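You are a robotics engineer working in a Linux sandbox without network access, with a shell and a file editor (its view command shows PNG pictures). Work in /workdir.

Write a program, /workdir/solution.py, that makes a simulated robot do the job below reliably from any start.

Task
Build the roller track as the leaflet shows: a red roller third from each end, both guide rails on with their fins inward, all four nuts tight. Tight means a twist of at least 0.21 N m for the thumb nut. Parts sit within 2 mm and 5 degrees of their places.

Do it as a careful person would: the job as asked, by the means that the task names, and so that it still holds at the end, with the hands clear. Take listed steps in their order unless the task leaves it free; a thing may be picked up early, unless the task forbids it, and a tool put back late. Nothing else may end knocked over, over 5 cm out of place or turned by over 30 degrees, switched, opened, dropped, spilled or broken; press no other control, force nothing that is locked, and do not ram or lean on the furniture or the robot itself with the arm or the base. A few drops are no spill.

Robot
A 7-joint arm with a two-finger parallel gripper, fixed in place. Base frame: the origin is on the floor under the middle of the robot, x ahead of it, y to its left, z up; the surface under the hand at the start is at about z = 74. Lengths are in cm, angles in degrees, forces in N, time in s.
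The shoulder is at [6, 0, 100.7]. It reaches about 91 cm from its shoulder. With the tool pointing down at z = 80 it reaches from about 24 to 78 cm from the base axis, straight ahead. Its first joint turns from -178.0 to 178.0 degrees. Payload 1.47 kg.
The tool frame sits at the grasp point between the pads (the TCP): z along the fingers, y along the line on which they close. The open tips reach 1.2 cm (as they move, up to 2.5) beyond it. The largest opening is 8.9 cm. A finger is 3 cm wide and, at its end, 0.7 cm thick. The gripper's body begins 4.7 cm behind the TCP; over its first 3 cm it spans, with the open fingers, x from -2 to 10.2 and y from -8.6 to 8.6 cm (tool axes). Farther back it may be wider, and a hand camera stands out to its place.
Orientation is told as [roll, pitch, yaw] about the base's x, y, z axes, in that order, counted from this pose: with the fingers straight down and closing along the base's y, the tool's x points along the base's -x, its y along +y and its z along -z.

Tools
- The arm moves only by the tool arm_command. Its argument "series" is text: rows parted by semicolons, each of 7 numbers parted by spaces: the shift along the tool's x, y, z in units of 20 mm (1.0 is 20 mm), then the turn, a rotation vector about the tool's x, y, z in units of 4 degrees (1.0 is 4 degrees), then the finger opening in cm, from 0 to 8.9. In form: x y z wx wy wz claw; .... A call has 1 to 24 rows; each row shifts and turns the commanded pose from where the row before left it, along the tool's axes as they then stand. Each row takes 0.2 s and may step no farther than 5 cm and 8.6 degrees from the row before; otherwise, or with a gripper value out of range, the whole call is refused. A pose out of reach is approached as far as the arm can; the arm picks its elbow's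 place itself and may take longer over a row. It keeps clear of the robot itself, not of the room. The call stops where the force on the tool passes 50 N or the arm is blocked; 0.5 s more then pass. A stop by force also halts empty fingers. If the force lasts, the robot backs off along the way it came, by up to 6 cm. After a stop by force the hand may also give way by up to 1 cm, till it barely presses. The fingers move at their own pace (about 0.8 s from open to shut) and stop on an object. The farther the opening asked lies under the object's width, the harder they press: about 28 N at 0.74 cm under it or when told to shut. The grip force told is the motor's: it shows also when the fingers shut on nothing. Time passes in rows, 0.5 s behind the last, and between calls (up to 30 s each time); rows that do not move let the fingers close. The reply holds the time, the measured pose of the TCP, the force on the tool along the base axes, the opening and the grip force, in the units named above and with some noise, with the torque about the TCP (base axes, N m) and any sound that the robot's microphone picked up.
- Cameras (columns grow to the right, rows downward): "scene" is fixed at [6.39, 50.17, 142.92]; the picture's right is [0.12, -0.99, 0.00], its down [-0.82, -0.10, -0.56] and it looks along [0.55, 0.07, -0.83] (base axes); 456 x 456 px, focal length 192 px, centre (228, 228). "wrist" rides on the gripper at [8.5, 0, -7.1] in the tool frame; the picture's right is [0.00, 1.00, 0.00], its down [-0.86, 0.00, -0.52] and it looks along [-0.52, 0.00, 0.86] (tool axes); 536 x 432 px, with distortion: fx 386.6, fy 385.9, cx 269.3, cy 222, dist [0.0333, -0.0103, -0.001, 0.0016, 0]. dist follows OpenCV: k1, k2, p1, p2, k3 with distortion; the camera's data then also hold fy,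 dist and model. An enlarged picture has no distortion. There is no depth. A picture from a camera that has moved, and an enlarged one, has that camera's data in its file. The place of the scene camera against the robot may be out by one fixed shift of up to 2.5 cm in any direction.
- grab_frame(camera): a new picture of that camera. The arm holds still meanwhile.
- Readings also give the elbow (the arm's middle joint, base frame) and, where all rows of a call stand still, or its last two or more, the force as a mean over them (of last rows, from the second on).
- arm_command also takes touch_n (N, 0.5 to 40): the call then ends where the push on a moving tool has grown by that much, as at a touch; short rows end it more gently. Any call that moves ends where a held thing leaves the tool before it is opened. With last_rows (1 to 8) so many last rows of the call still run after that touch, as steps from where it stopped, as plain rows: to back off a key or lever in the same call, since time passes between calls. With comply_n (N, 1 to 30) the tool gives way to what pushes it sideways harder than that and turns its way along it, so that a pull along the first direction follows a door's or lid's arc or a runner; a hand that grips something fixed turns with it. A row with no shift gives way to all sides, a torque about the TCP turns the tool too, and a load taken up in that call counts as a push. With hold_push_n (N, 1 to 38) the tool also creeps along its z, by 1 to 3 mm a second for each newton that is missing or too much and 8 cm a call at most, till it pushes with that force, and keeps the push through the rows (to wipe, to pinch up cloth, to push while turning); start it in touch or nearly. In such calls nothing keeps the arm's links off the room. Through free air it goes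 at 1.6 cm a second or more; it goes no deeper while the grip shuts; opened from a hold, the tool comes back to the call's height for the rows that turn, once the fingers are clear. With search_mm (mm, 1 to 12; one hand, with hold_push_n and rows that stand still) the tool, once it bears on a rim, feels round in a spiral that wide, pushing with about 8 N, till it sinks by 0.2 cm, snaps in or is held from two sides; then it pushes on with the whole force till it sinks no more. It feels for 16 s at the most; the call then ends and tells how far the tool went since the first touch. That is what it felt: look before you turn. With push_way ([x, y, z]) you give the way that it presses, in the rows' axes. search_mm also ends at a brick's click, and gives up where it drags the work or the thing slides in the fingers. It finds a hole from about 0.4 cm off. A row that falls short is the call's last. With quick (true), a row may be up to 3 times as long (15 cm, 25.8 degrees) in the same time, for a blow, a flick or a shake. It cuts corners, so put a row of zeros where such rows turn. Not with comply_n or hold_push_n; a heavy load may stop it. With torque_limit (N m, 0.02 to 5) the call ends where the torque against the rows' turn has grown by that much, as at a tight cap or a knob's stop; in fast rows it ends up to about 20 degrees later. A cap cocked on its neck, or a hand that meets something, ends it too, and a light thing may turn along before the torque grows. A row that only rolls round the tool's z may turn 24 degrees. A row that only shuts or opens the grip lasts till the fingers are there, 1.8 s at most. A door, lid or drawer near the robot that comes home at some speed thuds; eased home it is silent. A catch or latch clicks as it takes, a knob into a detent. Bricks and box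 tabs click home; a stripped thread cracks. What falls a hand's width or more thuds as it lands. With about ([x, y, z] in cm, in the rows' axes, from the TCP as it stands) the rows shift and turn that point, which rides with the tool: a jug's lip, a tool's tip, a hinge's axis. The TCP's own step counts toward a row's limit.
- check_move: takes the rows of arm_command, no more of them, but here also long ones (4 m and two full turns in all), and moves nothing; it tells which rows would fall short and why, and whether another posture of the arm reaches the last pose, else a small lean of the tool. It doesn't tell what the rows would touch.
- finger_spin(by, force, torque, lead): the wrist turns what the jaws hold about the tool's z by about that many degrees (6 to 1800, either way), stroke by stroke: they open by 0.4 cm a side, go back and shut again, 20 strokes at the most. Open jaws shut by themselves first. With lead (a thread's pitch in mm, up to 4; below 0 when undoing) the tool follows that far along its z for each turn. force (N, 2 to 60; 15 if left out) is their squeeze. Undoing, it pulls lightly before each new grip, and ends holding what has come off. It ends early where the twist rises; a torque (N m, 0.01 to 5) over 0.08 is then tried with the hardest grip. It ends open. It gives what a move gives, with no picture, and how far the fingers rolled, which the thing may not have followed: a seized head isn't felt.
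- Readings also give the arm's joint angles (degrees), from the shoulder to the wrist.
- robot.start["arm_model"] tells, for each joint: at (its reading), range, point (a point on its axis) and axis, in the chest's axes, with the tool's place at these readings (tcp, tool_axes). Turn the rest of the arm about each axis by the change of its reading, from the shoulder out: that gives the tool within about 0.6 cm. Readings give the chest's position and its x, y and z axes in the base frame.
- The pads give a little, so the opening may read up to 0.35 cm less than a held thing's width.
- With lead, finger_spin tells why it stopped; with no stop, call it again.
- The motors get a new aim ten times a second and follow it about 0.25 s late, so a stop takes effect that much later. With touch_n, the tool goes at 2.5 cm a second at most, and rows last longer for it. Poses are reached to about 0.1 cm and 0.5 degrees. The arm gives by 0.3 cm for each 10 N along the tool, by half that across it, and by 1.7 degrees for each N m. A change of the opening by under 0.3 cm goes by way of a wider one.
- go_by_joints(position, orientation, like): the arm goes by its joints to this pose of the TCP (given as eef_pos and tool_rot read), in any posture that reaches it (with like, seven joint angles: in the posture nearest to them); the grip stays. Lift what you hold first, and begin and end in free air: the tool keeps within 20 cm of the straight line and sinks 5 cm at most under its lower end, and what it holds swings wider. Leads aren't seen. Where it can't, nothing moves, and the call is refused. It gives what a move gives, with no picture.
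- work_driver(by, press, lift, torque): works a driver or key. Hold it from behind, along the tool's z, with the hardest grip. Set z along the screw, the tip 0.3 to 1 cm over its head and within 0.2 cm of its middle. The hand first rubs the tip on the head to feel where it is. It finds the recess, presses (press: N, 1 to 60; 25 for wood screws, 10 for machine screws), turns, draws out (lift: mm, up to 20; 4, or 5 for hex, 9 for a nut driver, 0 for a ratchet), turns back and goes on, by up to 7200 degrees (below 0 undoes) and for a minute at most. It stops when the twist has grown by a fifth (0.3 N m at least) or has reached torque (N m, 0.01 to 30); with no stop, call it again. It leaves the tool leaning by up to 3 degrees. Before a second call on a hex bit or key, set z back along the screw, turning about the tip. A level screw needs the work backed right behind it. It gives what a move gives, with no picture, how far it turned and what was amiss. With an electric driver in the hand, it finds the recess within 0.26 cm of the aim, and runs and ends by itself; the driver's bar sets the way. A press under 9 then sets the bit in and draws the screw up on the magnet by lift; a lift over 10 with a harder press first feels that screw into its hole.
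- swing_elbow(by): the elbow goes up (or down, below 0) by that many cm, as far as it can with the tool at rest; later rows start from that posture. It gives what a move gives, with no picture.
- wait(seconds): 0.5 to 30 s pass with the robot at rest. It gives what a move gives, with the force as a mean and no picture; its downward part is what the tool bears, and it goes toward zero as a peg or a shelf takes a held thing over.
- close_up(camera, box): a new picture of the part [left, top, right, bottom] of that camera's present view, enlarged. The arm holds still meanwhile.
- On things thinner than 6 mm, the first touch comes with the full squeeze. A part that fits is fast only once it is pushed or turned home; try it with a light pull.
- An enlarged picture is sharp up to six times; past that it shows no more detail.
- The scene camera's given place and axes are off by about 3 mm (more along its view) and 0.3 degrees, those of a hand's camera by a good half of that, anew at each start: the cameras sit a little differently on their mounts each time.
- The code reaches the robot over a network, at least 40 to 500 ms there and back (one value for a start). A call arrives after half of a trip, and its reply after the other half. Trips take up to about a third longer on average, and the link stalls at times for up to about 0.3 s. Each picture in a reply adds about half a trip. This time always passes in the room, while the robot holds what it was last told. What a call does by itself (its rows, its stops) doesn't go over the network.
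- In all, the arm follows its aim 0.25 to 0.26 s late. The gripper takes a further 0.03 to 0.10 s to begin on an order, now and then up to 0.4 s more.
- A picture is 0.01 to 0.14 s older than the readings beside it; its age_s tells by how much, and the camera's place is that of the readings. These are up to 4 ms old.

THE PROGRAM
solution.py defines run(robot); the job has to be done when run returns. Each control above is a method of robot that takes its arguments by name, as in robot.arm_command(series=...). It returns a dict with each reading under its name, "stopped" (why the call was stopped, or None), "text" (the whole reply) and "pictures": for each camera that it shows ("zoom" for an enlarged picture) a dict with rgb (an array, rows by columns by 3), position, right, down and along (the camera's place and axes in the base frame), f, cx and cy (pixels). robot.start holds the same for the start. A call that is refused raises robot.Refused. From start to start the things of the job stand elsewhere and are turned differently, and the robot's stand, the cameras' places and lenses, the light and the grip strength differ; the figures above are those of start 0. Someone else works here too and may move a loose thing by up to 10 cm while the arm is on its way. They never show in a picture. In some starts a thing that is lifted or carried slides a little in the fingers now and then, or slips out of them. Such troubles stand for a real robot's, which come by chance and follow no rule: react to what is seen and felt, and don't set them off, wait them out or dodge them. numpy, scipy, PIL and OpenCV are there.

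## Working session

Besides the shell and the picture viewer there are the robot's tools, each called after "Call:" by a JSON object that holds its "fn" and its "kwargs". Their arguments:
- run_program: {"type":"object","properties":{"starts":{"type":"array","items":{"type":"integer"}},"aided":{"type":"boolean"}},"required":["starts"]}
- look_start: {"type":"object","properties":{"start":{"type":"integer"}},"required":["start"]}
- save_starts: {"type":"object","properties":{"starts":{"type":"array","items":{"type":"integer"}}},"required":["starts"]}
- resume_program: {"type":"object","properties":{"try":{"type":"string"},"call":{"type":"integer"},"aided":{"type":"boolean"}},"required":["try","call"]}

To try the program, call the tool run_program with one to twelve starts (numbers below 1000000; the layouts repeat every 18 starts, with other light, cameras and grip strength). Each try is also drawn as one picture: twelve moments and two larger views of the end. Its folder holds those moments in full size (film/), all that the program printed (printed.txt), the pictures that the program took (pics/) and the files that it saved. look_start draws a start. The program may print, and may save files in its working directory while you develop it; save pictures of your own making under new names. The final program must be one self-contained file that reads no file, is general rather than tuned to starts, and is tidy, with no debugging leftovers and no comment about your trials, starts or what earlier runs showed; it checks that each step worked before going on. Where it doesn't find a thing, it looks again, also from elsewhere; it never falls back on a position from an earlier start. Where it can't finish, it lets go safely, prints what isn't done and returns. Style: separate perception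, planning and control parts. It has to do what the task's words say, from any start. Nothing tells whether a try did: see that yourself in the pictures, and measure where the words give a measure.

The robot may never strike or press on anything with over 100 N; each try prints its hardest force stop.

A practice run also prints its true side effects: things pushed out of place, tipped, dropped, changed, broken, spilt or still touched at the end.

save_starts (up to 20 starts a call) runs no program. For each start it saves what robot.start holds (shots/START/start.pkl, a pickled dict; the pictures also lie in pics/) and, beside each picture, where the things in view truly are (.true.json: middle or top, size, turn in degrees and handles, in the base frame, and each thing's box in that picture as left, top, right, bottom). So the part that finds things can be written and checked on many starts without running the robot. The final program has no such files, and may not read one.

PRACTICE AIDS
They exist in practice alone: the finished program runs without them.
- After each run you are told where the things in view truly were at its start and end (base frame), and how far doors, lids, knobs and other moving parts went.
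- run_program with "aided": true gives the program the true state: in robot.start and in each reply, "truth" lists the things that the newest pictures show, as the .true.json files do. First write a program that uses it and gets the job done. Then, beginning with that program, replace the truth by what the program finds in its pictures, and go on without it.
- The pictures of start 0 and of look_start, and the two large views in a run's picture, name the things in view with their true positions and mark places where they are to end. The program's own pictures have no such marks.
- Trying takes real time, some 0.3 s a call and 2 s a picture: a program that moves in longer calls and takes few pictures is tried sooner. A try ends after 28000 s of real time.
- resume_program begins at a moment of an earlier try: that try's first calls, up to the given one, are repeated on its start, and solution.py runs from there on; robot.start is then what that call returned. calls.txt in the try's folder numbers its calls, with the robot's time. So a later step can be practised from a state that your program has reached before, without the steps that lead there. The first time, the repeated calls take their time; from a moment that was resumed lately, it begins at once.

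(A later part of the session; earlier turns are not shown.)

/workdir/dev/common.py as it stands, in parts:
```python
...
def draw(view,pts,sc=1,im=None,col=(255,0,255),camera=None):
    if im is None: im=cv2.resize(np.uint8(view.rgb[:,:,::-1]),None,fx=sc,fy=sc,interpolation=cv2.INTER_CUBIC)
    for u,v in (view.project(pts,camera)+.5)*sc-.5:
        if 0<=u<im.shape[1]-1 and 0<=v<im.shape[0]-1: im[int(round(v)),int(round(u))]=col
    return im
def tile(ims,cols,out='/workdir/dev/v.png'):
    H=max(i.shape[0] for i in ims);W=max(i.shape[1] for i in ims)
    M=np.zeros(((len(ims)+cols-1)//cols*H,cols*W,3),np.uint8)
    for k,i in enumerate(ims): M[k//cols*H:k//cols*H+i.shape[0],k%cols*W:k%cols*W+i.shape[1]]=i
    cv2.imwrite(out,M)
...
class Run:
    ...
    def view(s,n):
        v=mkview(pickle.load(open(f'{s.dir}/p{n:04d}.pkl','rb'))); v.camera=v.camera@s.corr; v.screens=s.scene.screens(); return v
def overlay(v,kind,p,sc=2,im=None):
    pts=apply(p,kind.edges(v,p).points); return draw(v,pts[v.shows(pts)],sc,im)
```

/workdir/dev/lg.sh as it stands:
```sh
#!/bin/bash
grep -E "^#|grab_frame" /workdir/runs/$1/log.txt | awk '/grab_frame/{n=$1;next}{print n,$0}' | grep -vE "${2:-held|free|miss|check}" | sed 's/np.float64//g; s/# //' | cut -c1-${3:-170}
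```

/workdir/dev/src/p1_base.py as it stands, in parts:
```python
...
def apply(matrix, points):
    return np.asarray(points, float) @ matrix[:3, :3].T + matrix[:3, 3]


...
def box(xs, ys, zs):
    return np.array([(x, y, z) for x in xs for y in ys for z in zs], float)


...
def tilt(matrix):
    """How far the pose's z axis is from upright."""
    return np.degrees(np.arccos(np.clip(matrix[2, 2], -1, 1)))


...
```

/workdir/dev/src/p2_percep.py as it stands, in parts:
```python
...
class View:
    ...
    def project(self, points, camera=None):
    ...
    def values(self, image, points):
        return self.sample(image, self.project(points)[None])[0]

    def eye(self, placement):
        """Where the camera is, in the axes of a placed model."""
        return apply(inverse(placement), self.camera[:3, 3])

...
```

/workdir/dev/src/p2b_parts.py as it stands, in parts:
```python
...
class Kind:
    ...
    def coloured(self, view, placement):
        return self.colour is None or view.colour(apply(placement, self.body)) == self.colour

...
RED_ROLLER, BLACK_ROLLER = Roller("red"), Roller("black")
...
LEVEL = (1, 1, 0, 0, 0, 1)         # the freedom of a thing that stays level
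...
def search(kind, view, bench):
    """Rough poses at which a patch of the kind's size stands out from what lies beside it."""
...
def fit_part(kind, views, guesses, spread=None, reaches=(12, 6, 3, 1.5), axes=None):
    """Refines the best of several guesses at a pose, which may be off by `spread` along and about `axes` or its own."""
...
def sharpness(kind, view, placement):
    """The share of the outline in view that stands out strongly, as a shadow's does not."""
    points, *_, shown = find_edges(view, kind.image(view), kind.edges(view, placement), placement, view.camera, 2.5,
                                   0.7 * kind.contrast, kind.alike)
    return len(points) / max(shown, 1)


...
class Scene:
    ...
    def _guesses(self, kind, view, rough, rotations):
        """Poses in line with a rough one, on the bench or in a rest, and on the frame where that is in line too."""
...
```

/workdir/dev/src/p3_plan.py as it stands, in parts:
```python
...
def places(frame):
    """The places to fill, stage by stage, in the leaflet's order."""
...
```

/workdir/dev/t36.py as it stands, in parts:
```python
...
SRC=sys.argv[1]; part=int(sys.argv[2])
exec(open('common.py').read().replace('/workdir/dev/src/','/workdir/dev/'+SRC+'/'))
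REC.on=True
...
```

Call:
{"fn": "run_program", "kwargs": {"starts": [132,133,134,135,136,137,138,139,140,141,142,143]}}

```text
start 132: the program ran to its end; ended at 1336 s after 396 calls; force stops 0; side effects: none; picture: runs/033_start132/film.png
truly, at the start (base frame, cm): roller middle [39.9, 30.8, 75.6], turned -89.0 degrees; roller middle [40.0, 27.5, 75.6], turned -89.0 degrees; brake roller middle [40.1, 17.6, 75.6], turned -89.0 degrees; roller middle [40.0, 24.2, 75.6], turned -89.0 degrees; roller middle [40.1, 20.9, 75.6], turned -89.0 degrees; roller middle [45.2, -25.3, 75.6], turned -75.0 degrees; roller middle [46.0, -28.4, 75.6], turned -75.0 degrees; brake roller middle [44.3, -22.2, 75.6], turned -75.0 degrees; roller middle [46.8, -31.6, 75.6], turned -75.0 degrees; roller middle [47.7, -34.9, 75.6], turned -75.0 degrees; guide rail middle [61.2, 0.0, 75.1], turned -88.0 degrees; guide rail middle [70.2, 2.1, 75.1], turned 84.0 degrees; thumb nut middle [64.5, 23.4, 74.7], turned -157.0 degrees; thumb nut middle [38.1, 36.0, 74.7], turned -179.0 degrees; thumb nut middle [62.4, -22.7, 74.7], turned -141.0 degrees; thumb nut middle [67.2, -30.9, 74.7], turned 137.0 degrees
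truly, at the end (base frame, cm): roller middle [49.8, 11.7, 76.8], turned -90.0 degrees; roller middle [49.8, 9.1, 76.8], turned -90.0 degrees; brake roller middle [49.9, 6.4, 76.8], turned -90.0 degrees; roller middle [49.8, 3.9, 76.8], turned -90.0 degrees; roller middle [49.8, 1.2, 76.8], turned -90.0 degrees; roller middle [49.9, -1.3, 76.8], turned -90.0 degrees; roller middle [49.8, -3.9, 76.8], turned -90.0 degrees; brake roller middle [49.8, -6.5, 76.8], turned -90.0 degrees; roller middle [49.7, -9.1, 76.8], turned -90.0 degrees; roller middle [49.8, -11.7, 76.8], turned -90.0 degrees; guide rail middle [56.8, -0.1, 78.7], turned -90.0 degrees; guide rail middle [42.8, 0.1, 78.7], turned 90.0 degrees; thumb nut middle [57.1, 14.5, 78.8], turned 148.0 degrees; thumb nut middle [42.5, 14.5, 78.8], turned 103.0 degrees; thumb nut middle [42.5, -14.5, 78.8], turned -167.0 degrees; thumb nut middle [57.1, -14.5, 78.8], turned 106.0 degrees
Not done: near guide rail.

start 133: the program ran to its end; ended at 1527 s after 425 calls; force stops 0; side effects: none; picture: runs/033_start133/film.png
truly, at the start (base frame, cm): roller middle [22.3, 54.3, 75.6], turned -56.0 degrees; roller middle [24.2, 51.6, 75.6], turned -56.0 degrees; brake roller middle [29.8, 43.4, 75.6], turned -56.0 degrees; roller middle [26.0, 48.8, 75.6], turned -56.0 degrees; roller middle [27.9, 46.1, 75.6], turned -56.0 degrees; roller middle [63.3, 15.3, 75.6], turned -45.0 degrees; roller middle [65.5, 13.0, 75.6], turned -45.0 degrees; brake roller middle [60.9, 17.6, 75.6], turned -45.0 degrees; roller middle [67.9, 10.7, 75.6], turned -45.0 degrees; roller middle [70.3, 8.3, 75.6], turned -45.0 degrees; guide rail middle [54.6, 43.9, 75.1], turned -46.0 degrees;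 guide rail middle [63.4, 43.9, 75.1], turned 131.0 degrees; thumb nut middle [38.4, 57.9, 74.7], turned -35.0 degrees; thumb nut middle [47.1, 67.1, 74.7], turned 119.0 degrees; thumb nut middle [72.3, 23.9, 74.7], turned -154.0 degrees; thumb nut middle [73.9, 1.6, 74.7], turned 45.0 degrees
truly, at the end (base frame, cm): roller middle [41.1, 43.5, 76.8], turned -45.0 degrees; roller middle [42.9, 41.6, 76.8], turned -45.0 degrees; brake roller middle [44.8, 39.8, 76.8], turned -45.0 degrees; roller middle [46.5, 37.9, 76.8], turned -45.0 degrees; roller middle [48.4, 36.1, 76.8], turned -45.0 degrees; roller middle [50.3, 34.4, 76.8], turned -45.0 degrees; roller middle [52.1, 32.5, 76.8], turned -45.0 degrees; brake roller middle [53.9, 30.6, 76.8], turned -45.0 degrees; roller middle [55.7, 28.8, 76.8], turned -45.0 degrees; roller middle [57.6, 27.0, 76.8], turned -45.0 degrees; guide rail middle [54.3, 40.2, 78.7], turned -45.0 degrees; guide rail middle [44.5, 30.3, 78.7], turned 135.0 degrees; thumb nut middle [33.9, 40.3, 78.8], turned -71.0 degrees; thumb nut middle [44.3, 50.6, 78.8], turned 114.0 degrees; thumb nut middle [64.8, 30.1, 78.8], turned -171.0 degrees; thumb nut middle [54.4, 19.8, 78.8], turned 40.0 degrees
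The roller track is built.

start 134: the program ran to its end; ended at 1562 s after 424 calls; force stops 0; side effects: none; picture: runs/033_start134/film.png
truly, at the start (base frame, cm): roller middle [16.2, 55.3, 75.6], turned -48.0 degrees; roller middle [18.4, 52.8, 75.6], turned -48.0 degrees; brake roller middle [25.0, 45.4, 75.6], turned -48.0 degrees; roller middle [20.6, 50.4, 75.6], turned -48.0 degrees; roller middle [22.8, 47.9, 75.6], turned -48.0 degrees; roller middle [56.5, 16.6, 75.6], turned -54.0 degrees; roller middle [58.3, 14.0, 75.6], turned -54.0 degrees; brake roller middle [54.5, 19.3, 75.6], turned -54.0 degrees; roller middle [60.3, 11.3, 75.6], turned -54.0 degrees; roller middle [62.3, 8.6, 75.6], turned -54.0 degrees; guide rail middle [52.4, 43.7, 75.1], turned -41.0 degrees; guide rail middle [58.3, 46.7, 75.1], turned 134.0 degrees; thumb nut middle [36.2, 56.2, 74.7], turned -131.0 degrees; thumb nut middle [41.4, 74.6, 74.7], turned 62.0 degrees; thumb nut middle [64.9, 26.9, 74.7], turned 42.0 degrees; roller rest middle [58.4, 14.0, 74.9], turned -54.0 degrees
truly, at the end (base frame, cm): roller middle [33.9, 43.5, 76.8], turned -45.0 degrees; roller middle [35.9, 41.6, 76.8], turned -45.0 degrees; brake roller middle [37.7, 39.8, 76.8], turned -45.0 degrees; roller middle [39.5, 38.0, 76.8], turned -45.0 degrees; roller middle [41.4, 36.1, 76.8], turned -45.0 degrees; roller middle [43.2, 34.4, 76.8], turned -45.0 degrees; roller middle [45.0, 32.4, 76.8], turned -45.0 degrees; brake roller middle [46.8, 30.6, 76.8], turned -45.0 degrees; roller middle [50.5, 26.9, 76.8], turned -45.0 degrees; roller middle [48.7, 28.8, 76.8], turned -45.0 degrees; guide rail middle [47.3, 40.2, 78.7], turned -45.0 degrees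; guide rail middle [37.3, 30.4, 78.7], turned 135.0 degrees; thumb nut middle [26.9, 40.3, 78.8], turned -169.0 degrees; thumb nut middle [37.2, 50.6, 78.8], turned -6.0 degrees; thumb nut middle [47.4, 19.8, 78.8], turned 19.0 degrees; thumb nut middle [57.7, 30.1, 78.8], turned -119.0 degrees
The roller track is built.

start 135: the program ran to its end; ended at 1472 s after 427 calls; force stops 0; side effects: none; picture: runs/033_start135/film.png
truly, at the start (base frame, cm): roller middle [9.0, 49.8, 75.6], turned -45.0 degrees; roller middle [11.3, 47.5, 75.6], turned -45.0 degrees; brake roller middle [18.4, 40.6, 75.6], turned -45.0 degrees; roller middle [13.7, 45.2, 75.6], turned -45.0 degrees; roller middle [16.0, 42.9, 75.6], turned -45.0 degrees; roller middle [52.2, 11.1, 75.6], turned -48.0 degrees; roller middle [54.4, 8.7, 75.6], turned -48.0 degrees; brake roller middle [50.0, 13.6, 75.6], turned -48.0 degrees; roller middle [56.6, 6.3, 75.6], turned -48.0 degrees; roller middle [58.8, 3.7, 75.6], turned -48.0 degrees; guide rail middle [50.0, 34.3, 75.1], turned -49.0 degrees; guide rail middle [53.0, 45.8, 75.1], turned 125.0 degrees; thumb nut middle [28.7, 56.4, 74.7], turned 24.0 degrees; thumb nut middle [24.4, 51.5, 74.7], turned 177.0 degrees; thumb nut middle [68.1, 31.8, 74.7], turned -123.0 degrees; thumb nut middle [73.0, 13.0, 74.7], turned 76.0 degrees
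truly, at the end (base frame, cm): roller middle [30.4, 39.9, 76.8], turned -45.0 degrees; roller middle [32.2, 38.1, 76.8], turned -45.0 degrees; brake roller middle [34.2, 36.3, 76.8], turned -45.0 degrees; roller middle [36.0, 34.5, 76.8], turned -45.0 degrees; roller middle [37.9, 32.6, 76.8], turned -45.0 degrees; roller middle [39.7, 30.8, 76.8], turned -45.0 degrees; roller middle [41.5, 29.0, 76.8], turned -45.0 degrees; brake roller middle [43.3, 27.1, 76.8], turned -45.0 degrees; roller middle [45.2, 25.3, 76.8], turned -45.0 degrees; roller middle [47.0, 23.4, 76.8], turned -45.0 degrees; guide rail middle [43.7, 36.7, 78.7], turned -45.0 degrees; guide rail middle [33.8, 26.8, 78.7], turned 135.0 degrees; thumb nut middle [33.6, 47.1, 78.8], turned -15.0 degrees; thumb nut middle [23.3, 36.8, 78.8], turned 142.0 degrees; thumb nut middle [43.8, 16.3, 78.8], turned -150.0 degrees; thumb nut middle [54.2, 26.6, 78.8], turned 68.0 degrees
near guide rail: the part slipped out of the fingers
The roller track is built.

start 136: the program ran to its end; ended at 1384 s after 405 calls; force stops 0; side effects: none; picture: runs/033_start136/film.png
truly, at the start (base frame, cm): roller middle [11.6, 52.1, 75.6], turned -50.0 degrees; roller middle [13.7, 49.6, 75.6], turned -50.0 degrees; brake roller middle [20.1, 42.0, 75.6], turned -50.0 degrees; roller middle [15.8, 47.1, 75.6], turned -50.0 degrees; roller middle [18.0, 44.6, 75.6], turned -50.0 degrees; roller middle [58.6, 15.8, 75.6], turned -26.0 degrees; roller middle [61.5, 14.3, 75.6], turned -26.0 degrees; brake roller middle [55.7, 17.2, 75.6], turned -26.0 degrees; roller middle [64.5, 12.9, 75.6], turned -26.0 degrees; roller middle [67.5, 11.4, 75.6], turned -26.0 degrees; guide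 rail middle [48.4, 45.4, 75.1], turned -51.0 degrees; guide rail middle [53.9, 49.5, 75.1], turned 138.0 degrees; thumb nut middle [31.2, 58.6, 74.7], turned 25.0 degrees; thumb nut middle [23.1, 61.6, 74.7], turned 33.0 degrees; thumb nut middle [66.8, 26.9, 74.7], turned -157.0 degrees; thumb nut middle [77.1, 22.0, 74.7], turned -122.0 degrees
truly, at the end (base frame, cm): roller middle [34.0, 43.5, 76.8], turned -45.0 degrees; roller middle [35.9, 41.7, 76.8], turned -45.0 degrees; brake roller middle [37.6, 39.8, 76.8], turned -45.0 degrees; roller middle [39.5, 37.9, 76.8], turned -45.0 degrees; roller middle [41.4, 36.1, 76.8], turned -45.0 degrees; roller middle [43.2, 34.3, 76.8], turned -45.0 degrees; roller middle [45.0, 32.4, 76.8], turned -45.0 degrees; brake roller middle [46.9, 30.7, 76.8], turned -45.0 degrees; roller middle [48.7, 28.8, 76.8], turned -45.0 degrees; roller middle [50.6, 27.0, 76.8], turned -45.0 degrees; guide rail middle [47.2, 40.2, 78.7], turned -45.0 degrees; guide rail middle [37.3, 30.2, 78.7], turned 135.0 degrees; thumb nut middle [26.9, 40.3, 78.8], turned -19.0 degrees; thumb nut middle [37.2, 50.6, 78.8], turned -17.0 degrees; thumb nut middle [47.4, 19.8, 78.8], turned -180.0 degrees; thumb nut middle [57.7, 30.1, 78.8], turned -134.0 degrees
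The roller track is built.

start 137: the program ran to its end; ended at 1594 s after 472 calls; force stops 0; side effects: none; picture: runs/033_start137/film.png
truly, at the start (base frame, cm): roller middle [25.1, 57.1, 75.6], turned -47.0 degrees; roller middle [27.3, 54.7, 75.6], turned -47.0 degrees; brake roller middle [34.0, 47.4, 75.6], turned -47.0 degrees; roller middle [29.5, 52.2, 75.6], turned -47.0 degrees; roller middle [31.8, 49.8, 75.6], turned -47.0 degrees; roller middle [65.2, 18.7, 75.6], turned -63.0 degrees; roller middle [66.6, 15.9, 75.6], turned -63.0 degrees; brake roller middle [63.6, 21.6, 75.6], turned -63.0 degrees; roller middle [68.2, 12.9, 75.6], turned -63.0 degrees; roller middle [69.7, 9.9, 75.6], turned -63.0 degrees; guide rail middle [62.4, 40.0, 75.1], turned -43.0 degrees; guide rail middle [56.8, 53.5, 75.1], turned 137.0 degrees; thumb nut middle [36.7, 59.4, 74.7], turned 54.0 degrees; thumb nut middle [35.9, 73.3, 74.7], turned -58.0 degrees; thumb nut middle [47.5, 16.9, 74.7], turned -43.0 degrees; thumb nut middle [79.0, 25.5, 74.7], turned -83.0 degrees
truly, at the end (base frame, cm): roller middle [41.1, 43.5, 76.8], turned -45.0 degrees; roller middle [42.9, 41.7, 76.8], turned -45.0 degrees; brake roller middle [44.7, 39.8, 76.8], turned -45.0 degrees; roller middle [46.6, 38.0, 76.8], turned -45.0 degrees; roller middle [48.4, 36.2, 76.8], turned -45.0 degrees; roller middle [52.2, 32.5, 76.8], turned -45.0 degrees; roller middle [50.2, 34.3, 76.8], turned -45.0 degrees; brake roller middle [54.0, 30.6, 76.8], turned -45.0 degrees; roller middle [55.7, 28.7, 76.8], turned -45.0 degrees; roller middle [57.6, 26.9, 76.8], turned -45.0 degrees; guide rail middle [54.3, 40.2, 78.7], turned -45.0 degrees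; guide rail middle [44.4, 30.3, 78.7], turned 135.0 degrees; thumb nut middle [33.9, 40.3, 78.8], turned 19.0 degrees; thumb nut middle [44.3, 50.6, 78.8], turned -75.0 degrees; thumb nut middle [54.4, 19.8, 78.8], turned -75.0 degrees; thumb nut middle [64.8, 30.1, 78.8], turned -103.0 degrees
near guide rail: the part slipped out of the fingers
near guide rail: the fingers did not close on the part
The roller track is built.

start 138: the program ran to its end; ended at 1316 s after 392 calls; force stops 0; side effects: none; picture: runs/033_start138/film.png
truly, at the start (base frame, cm): roller middle [18.2, 50.7, 75.6], turned -34.0 degrees; roller middle [20.9, 48.8, 75.6], turned -34.0 degrees; brake roller middle [29.1, 43.2, 75.6], turned -34.0 degrees; roller middle [23.7, 46.9, 75.6], turned -34.0 degrees; roller middle [26.4, 45.1, 75.6], turned -34.0 degrees; roller middle [61.3, 14.0, 75.6], turned -54.0 degrees; roller middle [63.2, 11.4, 75.6], turned -54.0 degrees; brake roller middle [59.4, 16.7, 75.6], turned -54.0 degrees; roller middle [65.2, 8.7, 75.6], turned -54.0 degrees; roller middle [67.1, 6.0, 75.6], turned -54.0 degrees; guide rail middle [53.4, 38.8, 75.1], turned -42.0 degrees; guide rail middle [53.2, 50.4, 75.1], turned 134.0 degrees; thumb nut middle [37.1, 56.7, 74.7], turned -91.0 degrees; thumb nut middle [32.0, 65.3, 74.7], turned -123.0 degrees; thumb nut middle [72.5, 19.4, 74.7], turned 96.0 degrees; thumb nut middle [65.3, -6.0, 74.7], turned -2.0 degrees
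truly, at the end (base frame, cm): roller middle [37.5, 40.0, 76.8], turned -45.0 degrees; roller middle [39.4, 38.2, 76.8], turned -45.0 degrees; brake roller middle [41.2, 36.3, 76.8], turned -45.0 degrees; roller middle [43.0, 34.4, 76.8], turned -45.0 degrees; roller middle [44.9, 32.6, 76.8], turned -45.0 degrees; roller middle [46.8, 30.8, 76.8], turned -45.0 degrees; roller middle [48.5, 28.9, 76.8], turned -45.0 degrees; brake roller middle [50.3, 27.1, 76.8], turned -45.0 degrees; roller middle [54.2, 23.5, 76.8], turned -45.0 degrees; roller middle [52.2, 25.3, 76.8], turned -45.0 degrees; guide rail middle [50.8, 36.7, 78.7], turned -45.0 degrees; guide rail middle [40.8, 26.7, 78.7], turned 135.0 degrees; thumb nut middle [30.4, 36.8, 78.8], turned -132.0 degrees; thumb nut middle [40.7, 47.1, 78.8], turned 177.0 degrees; thumb nut middle [50.9, 16.3, 78.8], turned 71.0 degrees; thumb nut middle [61.2, 26.6, 78.8], turned 16.0 degrees
The roller track is built.

start 139: the program ran to its end; ended at 1458 s after 426 calls; force stops 0; side effects: none; picture: runs/033_start139/film.png
truly, at the start (base frame, cm): roller middle [11.9, 45.5, 75.6], turned -37.0 degrees; roller middle [14.5, 43.5, 75.6], turned -37.0 degrees; brake roller middle [22.4, 37.5, 75.6], turned -37.0 degrees; roller middle [17.1, 41.5, 75.6], turned -37.0 degrees; roller middle [19.7, 39.5, 75.6], turned -37.0 degrees; roller middle [55.7, 6.8, 75.6], turned -58.0 degrees; roller middle [57.4, 4.0, 75.6], turned -58.0 degrees; brake roller middle [54.0, 9.6, 75.6], turned -58.0 degrees; roller middle [59.1, 1.2, 75.6], turned -58.0 degrees; roller middle [60.9, -1.7, 75.6], turned -58.0 degrees; guide rail middle [53.4, 35.7, 75.1], turned -45.0 degrees; guide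 rail middle [57.9, 40.3, 75.1], turned 135.0 degrees; thumb nut middle [32.0, 20.0, 74.7], turned 76.0 degrees; thumb nut middle [40.4, 60.3, 74.7], turned 49.0 degrees; thumb nut middle [66.9, 15.5, 74.7], turned 106.0 degrees; thumb nut middle [82.1, 18.7, 74.7], turned 133.0 degrees
truly, at the end (base frame, cm): roller middle [34.1, 36.5, 76.8], turned -45.0 degrees; roller middle [35.9, 34.6, 76.8], turned -45.0 degrees; brake roller middle [37.7, 32.8, 76.8], turned -45.0 degrees; roller middle [39.6, 30.9, 76.8], turned -45.0 degrees; roller middle [41.3, 29.1, 76.8], turned -45.0 degrees; roller middle [45.1, 25.4, 76.8], turned -45.0 degrees; roller middle [43.2, 27.3, 76.8], turned -45.0 degrees; brake roller middle [46.8, 23.5, 76.8], turned -45.0 degrees; roller middle [48.8, 21.8, 76.8], turned -45.0 degrees; roller middle [50.6, 19.9, 76.8], turned -45.0 degrees; guide rail middle [47.2, 33.1, 78.7], turned -45.0 degrees; guide rail middle [37.4, 23.2, 78.7], turned 135.0 degrees; thumb nut middle [26.9, 33.2, 78.8], turned 52.0 degrees; thumb nut middle [37.2, 43.6, 78.8], turned 8.0 degrees; thumb nut middle [57.7, 23.1, 78.8], turned 115.0 degrees; leaflet middle [75.1, 47.5, 87.3], turned -48.0 degrees
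far right nut: the fingers did not close on the part
The roller track is built.

start 140: the program ran to its end; ended at 1751 s after 510 calls; force stops 0; side effects: none; picture: runs/033_start140/film.png
truly, at the start (base frame, cm): roller middle [18.0, 63.0, 75.6], turned -50.0 degrees; roller middle [20.1, 60.5, 75.6], turned -50.0 degrees; brake roller middle [26.4, 52.9, 75.6], turned -50.0 degrees; roller middle [22.2, 58.0, 75.6], turned -50.0 degrees; roller middle [24.3, 55.4, 75.6], turned -50.0 degrees; roller middle [57.5, 19.9, 75.6], turned -56.0 degrees; roller middle [59.3, 17.3, 75.6], turned -56.0 degrees; brake roller middle [55.7, 22.6, 75.6], turned -56.0 degrees; roller middle [61.2, 14.5, 75.6], turned -56.0 degrees; roller middle [63.1, 11.7, 75.6], turned -56.0 degrees; guide rail middle [56.5, 43.8, 75.1], turned -46.0 degrees; guide rail middle [54.1, 54.4, 75.1], turned 130.0 degrees; thumb nut middle [29.4, 67.6, 74.7], turned 12.0 degrees; thumb nut middle [31.8, 79.2, 74.7], turned -65.0 degrees; thumb nut middle [70.2, 38.4, 74.7], turned -4.0 degrees; thumb nut middle [69.4, 25.1, 74.7], turned 158.0 degrees
truly, at the end (base frame, cm): roller middle [34.0, 50.6, 76.8], turned -45.0 degrees; roller middle [35.9, 48.7, 76.8], turned -45.0 degrees; brake roller middle [37.7, 46.9, 76.8], turned -45.0 degrees; roller middle [39.5, 45.0, 76.8], turned -45.0 degrees; roller middle [41.4, 43.3, 76.8], turned -45.0 degrees; roller middle [43.1, 41.3, 76.8], turned -45.0 degrees; roller middle [45.1, 39.6, 76.8], turned -45.0 degrees; brake roller middle [46.9, 37.8, 76.8], turned -45.0 degrees; roller middle [48.7, 35.8, 76.8], turned -45.0 degrees; roller middle [50.6, 34.0, 76.8], turned -45.0 degrees; guide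 rail middle [47.1, 47.2, 78.7], turned -45.0 degrees; guide rail middle [37.3, 37.3, 78.7], turned 135.0 degrees; thumb nut middle [26.9, 47.4, 78.8], turned -25.0 degrees; thumb nut middle [37.2, 57.7, 78.8], turned -15.0 degrees; thumb nut middle [47.4, 26.9, 78.8], turned -35.0 degrees; thumb nut middle [57.7, 37.2, 78.8], turned 152.0 degrees
black roller in slot 10: the part slipped out of the fingers
black roller in slot 10: no loose black roller is to be seen
The roller track is built.

start 141: the program ran to its end; ended at 1467 s after 466 calls; force stops 0; side effects: none; picture: runs/033_start141/film.png
truly, at the start (base frame, cm): roller middle [44.5, 28.4, 75.6], turned -87.0 degrees; roller middle [44.7, 25.1, 75.6], turned -87.0 degrees; brake roller middle [45.3, 15.2, 75.6], turned -87.0 degrees; roller middle [44.9, 21.8, 75.6], turned -87.0 degrees; roller middle [45.1, 18.5, 75.6], turned -87.0 degrees; roller middle [45.7, -29.2, 75.6], turned -62.0 degrees; roller middle [47.2, -32.0, 75.6], turned -62.0 degrees; brake roller middle [44.1, -26.3, 75.6], turned -62.0 degrees; roller middle [48.7, -35.0, 75.6], turned -62.0 degrees; roller middle [50.3, -37.9, 75.6], turned -62.0 degrees; guide rail middle [65.6, -8.1, 75.1], turned -90.0 degrees; guide rail middle [70.5, -7.3, 75.1], turned 88.0 degrees; thumb nut middle [60.7, 14.0, 74.7], turned 3.0 degrees; thumb nut middle [64.2, 28.2, 74.7], turned -180.0 degrees; thumb nut middle [67.6, -29.8, 74.7], turned 44.0 degrees; thumb nut middle [65.5, -43.6, 74.7], turned -142.0 degrees
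truly, at the end (base frame, cm): roller middle [54.8, 6.6, 76.8], turned -90.0 degrees; roller middle [54.9, 4.1, 76.8], turned -90.0 degrees; brake roller middle [54.8, 1.4, 76.8], turned -90.0 degrees; roller middle [54.9, -1.1, 76.8], turned -90.0 degrees; roller middle [54.9, -3.7, 76.8], turned -90.0 degrees; roller middle [54.9, -6.3, 76.8], turned -90.0 degrees; roller middle [54.8, -8.9, 76.8], turned -90.0 degrees; brake roller middle [54.7, -11.5, 76.8], turned -90.0 degrees; roller middle [54.7, -14.1, 76.8], turned -90.0 degrees; roller middle [54.9, -16.8, 76.8], turned -90.0 degrees; guide rail middle [61.9, -5.0, 78.7], turned -90.0 degrees; guide rail middle [47.9, -5.0, 78.7], turned 90.0 degrees; thumb nut middle [47.5, 9.5, 78.8], turned 51.0 degrees; thumb nut middle [62.1, 9.5, 78.8], turned 131.0 degrees; thumb nut middle [47.5, -19.5, 78.8], turned 13.0 degrees; thumb nut middle [62.1, -19.5, 78.8], turned -152.0 degrees
near guide rail: the fingers did not close on the part
far guide rail: the part does not go home
The roller track is built.

start 142: the program ran to its end; ended at 1292 s after 405 calls; force stops 0; side effects: none; picture: runs/033_start142/film.png
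truly, at the start (base frame, cm): roller middle [13.8, 53.9, 75.6], turned -40.0 degrees; roller middle [16.4, 51.8, 75.6], turned -40.0 degrees; brake roller middle [24.0, 45.5, 75.6], turned -40.0 degrees; roller middle [18.9, 49.7, 75.6], turned -40.0 degrees; roller middle [21.5, 47.6, 75.6], turned -40.0 degrees; roller middle [50.7, 13.7, 75.6], turned -52.0 degrees; roller middle [52.6, 11.2, 75.6], turned -52.0 degrees; brake roller middle [48.6, 16.3, 75.6], turned -52.0 degrees; roller middle [54.7, 8.6, 75.6], turned -52.0 degrees; roller middle [56.8, 5.9, 75.6], turned -52.0 degrees; guide rail middle [57.0, 38.9, 75.1], turned -43.0 degrees; guide rail middle [55.8, 48.6, 75.1], turned 132.0 degrees; thumb nut middle [34.4, 59.4, 74.7], turned 157.0 degrees; thumb nut middle [26.9, 65.5, 74.7], turned 162.0 degrees; thumb nut middle [31.6, 26.7, 74.7], turned -47.0 degrees; thumb nut middle [80.0, 27.2, 74.7], turned -117.0 degrees
truly, at the end (base frame, cm): roller middle [34.0, 43.5, 76.8], turned -45.0 degrees; roller middle [35.9, 41.6, 76.8], turned -45.0 degrees; brake roller middle [37.7, 39.8, 76.8], turned -45.0 degrees; roller middle [39.6, 38.1, 76.8], turned -45.0 degrees; roller middle [41.4, 36.1, 76.8], turned -45.0 degrees; roller middle [43.2, 34.4, 76.8], turned -45.0 degrees; roller middle [48.7, 28.7, 76.8], turned -45.0 degrees; brake roller middle [46.8, 30.6, 76.8], turned -45.0 degrees; roller middle [45.1, 32.5, 76.8], turned -45.0 degrees; roller middle [50.5, 27.0, 76.8], turned -45.0 degrees; guide rail middle [47.3, 40.1, 78.7], turned -45.0 degrees; guide rail middle [37.3, 30.3, 78.7], turned 135.0 degrees; thumb nut middle [37.2, 50.6, 78.8], turned 116.0 degrees; thumb nut middle [57.7, 30.1, 78.8], turned 89.0 degrees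; thumb nut middle [26.9, 40.3, 78.8], turned -61.0 degrees; thumb nut middle [47.4, 19.8, 78.8], turned -167.0 degrees
The roller track is built.

start 143: the program ran to its end; ended at 1449 s after 465 calls; force stops 0; side effects: none; picture: runs/033_start143/film.png
truly, at the start (base frame, cm): roller middle [17.1, 54.5, 75.6], turned -52.0 degrees; roller middle [19.1, 51.9, 75.6], turned -52.0 degrees; brake roller middle [25.2, 44.1, 75.6], turned -52.0 degrees; roller middle [21.2, 49.3, 75.6], turned -52.0 degrees; roller middle [23.2, 46.7, 75.6], turned -52.0 degrees; roller middle [63.2, 19.3, 75.6], turned -53.0 degrees; roller middle [65.1, 16.7, 75.6], turned -53.0 degrees; brake roller middle [61.2, 21.9, 75.6], turned -53.0 degrees; roller middle [67.1, 14.1, 75.6], turned -53.0 degrees; roller middle [69.1, 11.4, 75.6], turned -53.0 degrees; guide rail middle [50.6, 47.3, 75.1], turned -46.0 degrees; guide rail middle [54.9, 52.5, 75.1], turned 137.0 degrees; thumb nut middle [32.2, 31.5, 74.7], turned -45.0 degrees; thumb nut middle [36.2, 67.7, 74.7], turned 61.0 degrees; thumb nut middle [68.3, 37.5, 74.7], turned -86.0 degrees; thumb nut middle [79.2, 21.0, 74.7], turned -177.0 degrees
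truly, at the end (base frame, cm): roller middle [37.5, 47.0, 76.8], turned -45.0 degrees; roller middle [43.1, 41.5, 76.8], turned -45.0 degrees; brake roller middle [41.3, 43.3, 76.8], turned -45.0 degrees; roller middle [39.4, 45.1, 76.8], turned -45.0 degrees; roller middle [44.9, 39.6, 76.8], turned -45.0 degrees; roller middle [46.8, 37.9, 76.8], turned -45.0 degrees; roller middle [48.6, 36.1, 76.8], turned -45.0 degrees; brake roller middle [50.4, 34.2, 76.8], turned -45.0 degrees; roller middle [52.2, 32.3, 76.8], turned -45.0 degrees; roller middle [54.1, 30.5, 76.8], turned -45.0 degrees; guide rail middle [50.7, 43.7, 78.7], turned -45.0 degrees; guide rail middle [40.8, 33.8, 78.7], turned 135.0 degrees; thumb nut middle [30.4, 43.8, 78.8], turned -68.0 degrees; thumb nut middle [40.7, 54.2, 78.8], turned 22.0 degrees; thumb nut middle [50.9, 23.3, 78.8], turned -119.0 degrees; thumb nut middle [61.2, 33.7, 78.8], turned 167.0 degrees
black roller in slot 10: the part slipped out of the fingers
The roller track is built.
```

```bash
cd /workdir/dev; ./lg.sh 033_start132 "held|free|miss" | grep -E "check.*rail|====.*rail" ; tail -32 ../runs/033_start132/log.txt | cut -c1-200; echo; ./lg.sh 033_start139 "held|free|miss" | tail -22; echo; ./lg.sh 033_start141 "zzz" | awk '/far guide rail 0/{f=1} /nut 0/{f=0} f' | cut -c1-200
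```

```text
206 ===== near guide rail 0
236 check near guide rail 2 sup 0.884 off [0.111, 0.11, 0.537] True
236 ===== far guide rail 0
255 check far guide rail 2 sup 0.963 off [0.109, 0.062, 0.267] True
259 check near guide rail 2 sup 0.937 off [0.038, 0.018, 0.155] True
261 check far guide rail 2 sup 0.927 off [0.104, 0.109, 0.177] True
394 check near guide rail 2 sup 0.792 off [0.212, 0.406, 0.706] True
396 check far guide rail 2 sup 0.714 off [0.122, 0.116, 0.239] True
386 arm_co 4  t 1325.3 [57.12, -14.53, 87.97] [0.1, -0.1, 160.7] F [0.1, 0.0, 0.4] T [-0.03, 0.0, -0.02] g 0.0 16.8 J [-8, 17, -9, 110, 3, 53, 1]  
387 arm_co 1  t 1326.8 [57.13, -14.53, 87.98] [0.1, -0.1, 160.7] F [-1.1, 0.1, -0.1] T [-0.01, -0.02, -0.02] g 8.86 0.1 J [-8, 17, -9, 110, 3, 53, 1]  {'mean force': [0.24, 0.15, 0.05]}
388 grab_frame {'camera': 'wrist'} 
# check far right nut 1 sup 0.91 off [0.066, 0.005, 0.146] True
389 arm_co 10  t 1329.5 [47.54, -0.34, 103.38] [-0.2, 25.1, 179.9] F [-0.4, -0.7, -0.4] T [0.0, -0.02, 0.01] g 8.86 0.1 J [0, -31, -1, 143, 0, 42, 0]  {'mean force': [-0.37, 0.45, 0.15]}
390 grab_frame {'camera': 'wrist'} 
# check near left nut 1 sup 1.0 off [0.02, 0.077, 0.04] True
# check near right nut 1 sup 1.0 off [0.045, 0.078, 0.044] True
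# check far left nut 1 sup 1.0 off [0.009, 0.047, 0.004] True
# check far right nut 1 sup 1.0 off [0.041, 0.063, 0.06] True
391 arm_co 5  t 1331.2 [47.55, -0.35, 103.38] [-0.2, 25.1, 179.8] F [0.2, 0.3, -0.2] T [-0.03, 0.0, 0.01] g 8.86 0.1 J [0, -31, -1, 143, 0, 42, 0]  {'mean force': [-0.08, 0.2, 0.16]}
392 grab_frame {'camera': 'wrist'} 
# check red roller in slot 3 1 sup 1.0 off [0.076, 0.064, 0.096] True
# check red roller in slot 8 1 sup 1.0 off [0.0, 0.048, 0.145] True
# check black roller in slot 5 1 sup 0.887 off [0.036, 0.073, 0.051] True
# check black roller in slot 6 1 sup 1.0 off [0.108, 0.068, 0.023] True
# check black roller in slot 4 1 sup 0.99 off [0.025, 0.024, 0.004] True
# check black roller in slot 7 1 sup 1.0 off [0.027, 0.029, 0.05] True
# check black roller in slot 2 1 sup 1.0 off [0.008, 0.006, 0.042] True
# check black roller in slot 9 1 sup 1.0 off [0.038, 0.011, 0.038] True
# check black roller in slot 1 1 sup 0.99 off [0.059, 0.032, 0.123] True
# check black roller in slot 10 1 sup 0.979 off [0.071, 0.068, 0.02] True
393 arm_co 6  t 1333.2 [43.32, -0.29, 103.9] [-0.1, 22.3, 179.9] F [-1.2, -0.1, 1.1] T [0.0, 0.0, 0.02] g 8.86 0.1 J [0, -38, 0, 146, 0, 50, 0]  {'mean force': [-0.31, -0.07, 0.05]}
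394 grab_frame {'camera': 'wrist'} 
# check near guide rail 2 sup 0.792 off [0.212, 0.406, 0.706] True
395 arm_co 8  t 1335.5 [57.28, -0.31, 103.76] [-0.1, 22.2, 179.9] F [0.0, 0.0, 0.2] T [0.02, -0.01, 0.01] g 8.86 0.1 J [0, -9, 0, 123, 0, 44, 0]  {'mean force': [0.4, -0.13, -0.05]}
396 grab_frame {'camera': 'wrist'} 
# check far guide rail 2 sup 0.714 off [0.122, 0.116, 0.239] True
# check near left nut 1 sup 1.0 off [0.026, 0.076, 0.039] True
# check near right nut 1 sup 1.0 off [0.041, 0.071, 0.047] True
# check far left nut 1 sup 1.0 off [0.013, 0.037, 0.018] True
# check far right nut 1 sup 1.0 off [0.034, 0.062, 0.055] True

416 check far right nut 1 sup 0.891 off [0.057, 0.015, 0.135] True
418 check near left nut 1 sup 0.9 off [0.034, 0.011, 0.03] False
420 check near left nut 2 sup 1.0 off [0.009, 0.01, 0.074] True
420 check near right nut 1 sup 0.95 off [0.034, 0.075, 0.021] True
420 check far left nut 1 sup 1.0 off [0.043, 0.071, 0.109] True
420 check far right nut 1 sup 1.0 off [0.042, 0.022, 0.052] True
422 check red roller in slot 3 1 sup 1.0 off [0.031, 0.097, 0.055] True
422 check red roller in slot 8 1 sup 1.0 off [0.019, 0.049, 0.152] True
422 check black roller in slot 5 1 sup 0.853 off [0.024, 0.04, 0.085] True
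422 check black roller in slot 6 1 sup 0.938 off [0.008, 0.046, 0.024] True
422 check black roller in slot 4 1 sup 0.884 off [0.063, 0.081, 0.057] True
422 check black roller in slot 7 1 sup 1.0 off [0.075, 0.055, 0.018] True
422 check black roller in slot 2 1 sup 1.0 off [0.091, 0.03, 0.034] True
422 check black roller in slot 9 1 sup 1.0 off [0.118, 0.123, 0.177] True
422 check black roller in slot 1 1 sup 0.989 off [0.086, 0.097, 0.045] True
422 check black roller in slot 10 1 sup 0.989 off [0.108, 0.07, 0.048] True
424 check near guide rail 2 sup 0.853 off [0.1, 0.031, 0.138] True
426 check far guide rail 2 sup 0.709 off [0.093, 0.095, 0.351] True
426 check near left nut 1 sup 1.0 off [0.011, 0.028, 0.045] True
426 check near right nut 1 sup 0.95 off [0.046, 0.051, 0.034] True
426 check far left nut 1 sup 1.0 off [0.035, 0.079, 0.078] True
426 check far right nut 1 sup 1.0 off [0.062, 0.009, 0.038] True

251 ===== far guide rail 0
253 hint [65.939, -8.174, 73.961] 0.957 [([66.0, -8.2, 74.0], 0.98)]
255 refit [66.014, -8.175, 74.092] tilt 1.755 dev 0.145 sup 0.993
255 grasp [65.424, -16.169, 77.405] tw -74.634 lean 12.0 1.6 4.421 None
261 held rail [-8.065, -1.245, 3.722] was [-8.028, -1.103, 3.722] sup 0.635
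261    free [-8.015, -1.149, 3.301] rot [0.0, 0.245, -0.014] sup 1.0 dev 0.496
261 miss [[-14.473, -0.043, 1.913], [14.527, 0.016, 1.893]]
261 height 1.503 [[-14.471, -0.105, 1.513], [14.523, 1.505, 1.49]]
261 height 1.503 [[-14.471, -0.095, 1.513], [14.523, 1.515, 1.49]]
261 height 1.483 [[-14.459, -0.186, 1.493], [14.532, 1.475, 1.47]]
270 held rail [-8.022, -1.1, 3.302] was [-8.015, -1.1, 3.302] sup 1.0
270    free [-8.024, -1.103, 3.319] rot [-0.003, 0.027, -0.045] sup 1.0 dev 0.024
270 miss [[-14.463, -0.042, 1.83], [14.537, 0.018, 1.76]]
270 height 1.411 [[-14.496, -0.063, 1.472], [14.497, 1.547, 1.353]]
270 height 1.317 [[-14.489, -0.09, 1.352], [14.502, 1.571, 1.282]]
270 height 1.129 [[-14.501, -0.115, 1.266], [14.489, 1.546, 0.995]]
280 held rail [-8.022, -1.141, 3.302] was [-8.021, -1.1, 3.302] sup 1.0
280    free [-7.982, -1.132, 3.525] rot [0.0, 1.889, -0.037] sup 1.0 dev 0.702
280 miss [[-14.517, -0.017, 1.868], [14.482, 0.042, 2.006]]
280 height 1.535 [[-14.511, -0.064, 1.491], [14.483, 1.544, 1.576]]
280 height 1.533 [[-14.511, -0.079, 1.49], [14.483, 1.532, 1.577]]
280 height 1.547 [[-14.525, -0.099, 1.478], [14.468, 1.512, 1.616]]
280 SETBACK the part does not go home
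280 ===== far guide rail 1
294 hint [66.1, -8.17, 73.961] 0.99 [([66.1, -8.1, 74.0], 0.98)]
296 refit [66.105, -8.133, 74.02] tilt 2.576 dev 0.082 sup 0.984
296 grasp [65.094, -16.151, 77.161] tw -73.762 lean 0.0 1.3 2.394 None
303 held rail [-7.985, -1.179, 3.389] was [-7.94, -1.1, 3.389] sup 1.0
303    free [-7.976, -1.142, 3.201] rot [-0.004, -0.317, -0.054] sup 1.0 dev 0.276
303 miss [[-14.468, -0.059, 1.894], [14.532, 0.0, 1.894]]
303 height 1.292 [[-14.44, 0.058, 1.292], [14.56, 1.567, 1.289]]
303 height 0.024 [[-14.474, 0.054, -0.001], [14.526, 1.563, 0.049]]
314 check far guide rail 2 sup 0.815 off [0.013, 0.009, 0.435] True
318 check near guide rail 2 sup 0.926 off [0.102, 0.007, 0.288] True
320 check far guide rail 2 sup 0.922 off [0.138, 0.041, 0.295] True
```

```bash
cd /workdir/dev; ./lg.sh 033_start140 | awk '/slot 10 0/{f=1} /guide rail 0/{f=0} f' | cut -c1-200
```

```text
183 ===== black roller in slot 10 0
185 hint [63.086, 11.619, 75.601] 0.971 [([63.1, 11.6, 75.6], 0.98)]
187 refit [63.078, 11.634, 75.459] tilt 1.57 dev 0.297 sup 0.967
187 grasp [63.095, 11.644, 77.501] tw 22.872 lean 0.0 2.4 0.032 None
187 SETBACK the part slipped out of the fingers
187 ===== black roller in slot 10 1
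205 outlined [-7.533, 0.068, 3.694] 89.491 0.261 score 0.7104432 sup 0.363 dev 0.245 [True, False, True, True]
205 outlined [5.467, 0.06, 4.058] 90.063 0.131 score 0.66093963 sup 0.708 dev 0.182 [True, False, False, True]
205 outlined [-16.509, -2.425, 0.664] 89.918 0.01 score 0.62947464 sup 0.567 dev 0.145 [False, False, False, False]
205 outlined [-5.6, 0.293, 3.876] 90.106 0.137 score 0.6217561 sup 0.396 dev 0.451 [False, True, False, False]
205 covering [-2.86, 0.0, 3.9] 0.0 -4.5
213 hint [56.534, 22.614, 75.601] 1.0 []
217 hint [55.82, 22.102, 75.601] 0.449 []
221 hint [55.842, 21.985, 75.601] 0.712 []
231 hint [56.445, 22.442, 75.409] 1.0 []
237 hint [56.624, 22.507, 75.601] 1.0 []
237 SETBACK no loose black roller is to be seen
237 ===== black roller in slot 10 2
249 outlined [-7.559, -0.039, 3.58] 88.974 0.999 score 0.7173955 sup 0.526 dev 0.437 [True, False, True, True]
249 outlined [-10.542, 0.456, 3.841] 90.038 0.053 score 0.6823881 sup 0.461 dev 0.482 [False, True, True, True]
249 outlined [1.914, 0.029, 3.818] 89.639 0.111 score 0.65261525 sup 0.467 dev 0.256 [True, True, True, True]
249 outlined [12.507, -5.466, 2.532] 171.554 23.645 score 0.6450906 sup 0.439 dev 0.676 [False, True, True, True]
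249 covering [0.26, 0.0, 3.9] 0.0 -4.5
251 hint [58.169, 23.888, 75.92] 0.654 [([56.4, 22.5, 76.2], 0.94)]
253 hint [56.417, 22.546, 76.242] 0.935 []
261 hint [56.535, 22.621, 75.601] 1.0 []
265 hint [55.83, 22.091, 75.601] 0.45 [([56.5, 22.6, 75.6], 0.99)]
267 refit [56.414, 22.602, 75.687] tilt 5.634 dev 0.642 sup 0.992
272 refit [56.437, 22.612, 75.778] tilt 6.182 dev 0.786 sup 0.994
272 grasp [56.279, 22.482, 77.667] tw 15.14 lean 6.182 2.4 0.014 None
278 height 0.042 [[-5.548, -0.013, 0.024], [5.752, -0.012, 0.06]]
```

```bash
cd /workdir/dev; cat t_show.py; cat > t38.py <<'E'
exec(open('common.py').read())
R=Run('033_start140')
ims=[]
for n in (213,217,221,237,251,253,261,265):
    v=R.view(n); c=v.project(np.array([56.44,22.6,75.78])); im=cv2.resize(np.uint8(v.rgb[:,:,::-1]),None,fx=.75,fy=.75)
    cv2.putText(im,str(n),(5,20),0,.6,(0,0,255),2); ims.append(im)
tile(ims,4)
E
python3 t38.py
```

```text
from common import *
run=sys.argv[1]; ns=eval(sys.argv[2]); sc=float(sys.argv[3]) if len(sys.argv)>3 else 1
ims=[]
for n in ns:
    s=pickle.load(open(f'../runs/{run}/p{n:04d}.pkl','rb'))
    im=cv2.resize(np.uint8(s['pic']['rgb'][:,:,::-1]),None,fx=sc,fy=sc,interpolation=cv2.INTER_CUBIC).copy()
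    cv2.putText(im,str(n),(5,22),0,0.7,(0,0,255),2); ims.append(im)
tile(ims,3 if sc<1.3 else 2)
```

View /workdir/dev/v.png

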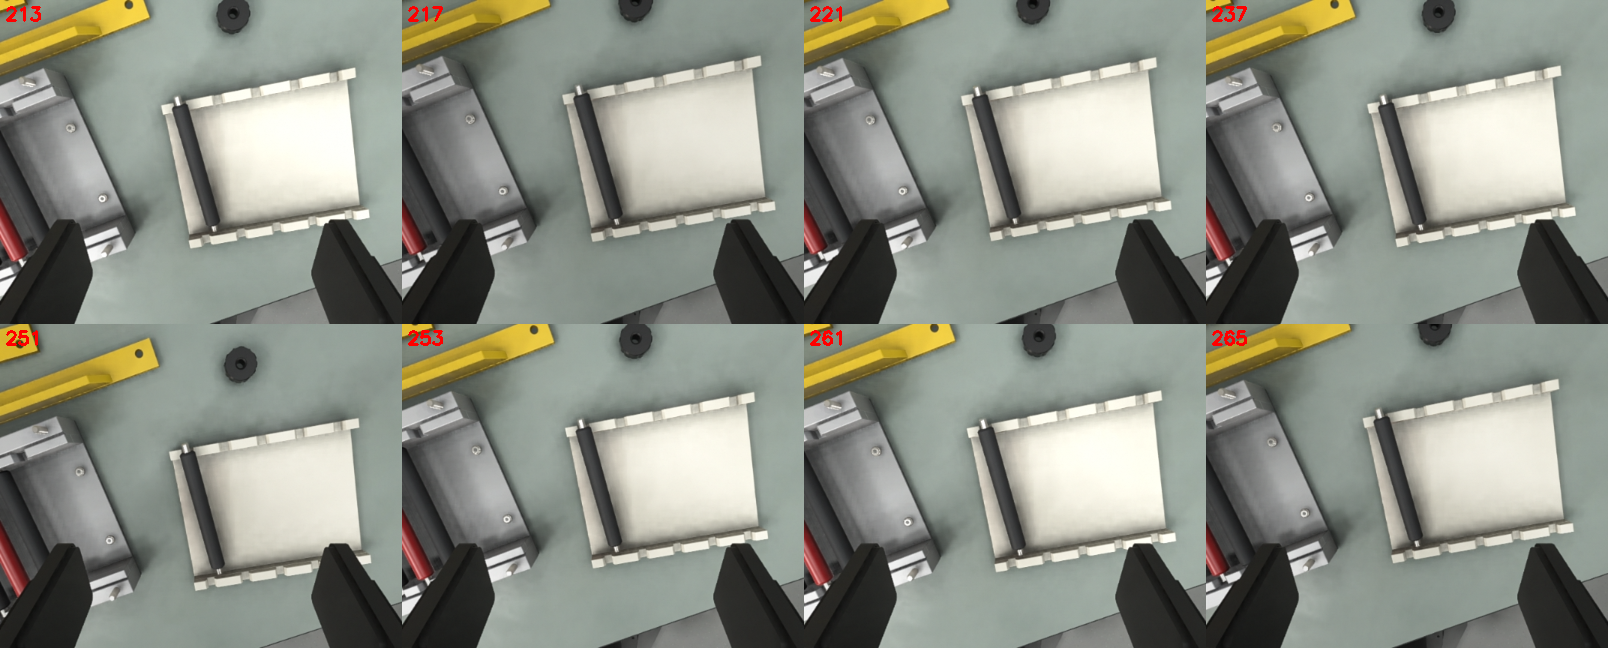

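```bash
cd /workdir/dev; cat > t38.py <<'E'
exec(open('common.py').read())
R=Run('033_start140'); sc=R.scene; kind=BLACK_ROLLER
P=[p for s in places(R.frame) for p in s]; sc.filled=P[:9]
def steps(view,placement):
    image,out=kind.image(view),[]
    for end in (-1,1):
        body,pin=(apply(placement,box(end*np.array(xs),(-0.15,0,0.15),(z,))) for xs,z in (((4.6,5.0),0.4),((6.0,6.15,6.3),0.25)))
        out.append((np.median(view.values(image,body))-np.percentile(view.values(image,pin),30)).round(2))
    return out
ims=[]
for n in (213,217,221,237,251,253,261,265):
    v=R.view(n)
    for rough in search(kind,v,sc.bench):
        if np.linalg.norm(rough[:2,3]-(56.4,22.6))>2: continue
        g=sc._guesses(kind,v,rough,[np.eye(3)])
        p,f=fit_part(kind,[v],g,np.multiply(kind.spread,LEVEL)); p2,f2=fit_part(kind,[v],g)
        print(n,p[:3,3].round(2),round(f.support,2),steps(v,p),kind.coloured(v,p),'|',p2[:3,3].round(2),round(tilt(p2),1),round(f2.support,2),steps(v,p2),round(sharpness(kind,v,p2),2))
        c=v.project(p2[:3,3]).astype(int)*3; im=overlay(v,kind,p2,3); 
        for end in (-1,1): im=draw(v,apply(p2,box(end*np.array((6,6.15,6.3)),(-.15,0,.15),(.25,))),3,im,(0,255,0))
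        ims.append(im[max(0,c[1]-330):c[1]+330,c[0]-100:c[0]+100])
tile(ims,8)
E
python3 t38.py
```

```text
213 [55.81 22.1  75.6 ] 0.91 [np.float32(0.74), np.float32(-0.0)] True | [55.86 22.13 75.8 ] 0.7 0.88 [np.float32(0.74), np.float32(-0.02)] 0.89
217 [55.81 22.07 75.6 ] 0.89 [np.float32(0.73), np.float32(0.01)] True | [55.79 22.05 75.71] 2.0 0.9 [np.float32(0.73), np.float32(0.0)] 0.89
221 [55.82 22.13 75.6 ] 0.9 [np.float32(0.71), np.float32(0.01)] True | [55.78 22.09 75.71] 2.6 0.91 [np.float32(0.73), np.float32(0.0)] 0.9
237 [55.84 22.08 75.6 ] 0.9 [np.float32(0.76), np.float32(0.0)] True | [55.83 22.07 75.71] 1.9 0.88 [np.float32(0.76), np.float32(0.01)] 0.87
251 [55.83 22.1  75.6 ] 0.91 [np.float32(0.8), np.float32(0.03)] True | [56.42 22.55 76.24] 5.2 0.93 [np.float32(1.01), np.float32(0.93)] 0.94
253 [55.81 22.09 75.6 ] 0.91 [np.float32(0.78), np.float32(-0.0)] True | [55.85 22.12 75.76] 0.9 0.91 [np.float32(0.77), np.float32(-0.02)] 0.88
261 [55.83 22.11 75.6 ] 0.9 [np.float32(0.74), np.float32(-0.0)] True | [55.83 22.11 75.75] 1.4 0.91 [np.float32(0.74), np.float32(-0.0)] 0.89
265 [56.47 22.64 75.6 ] 1.0 [np.float32(0.77), np.float32(0.93)] True | [55.87 22.13 75.82] 1.8 0.91 [np.float32(0.73), np.float32(0.0)] 0.9
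```

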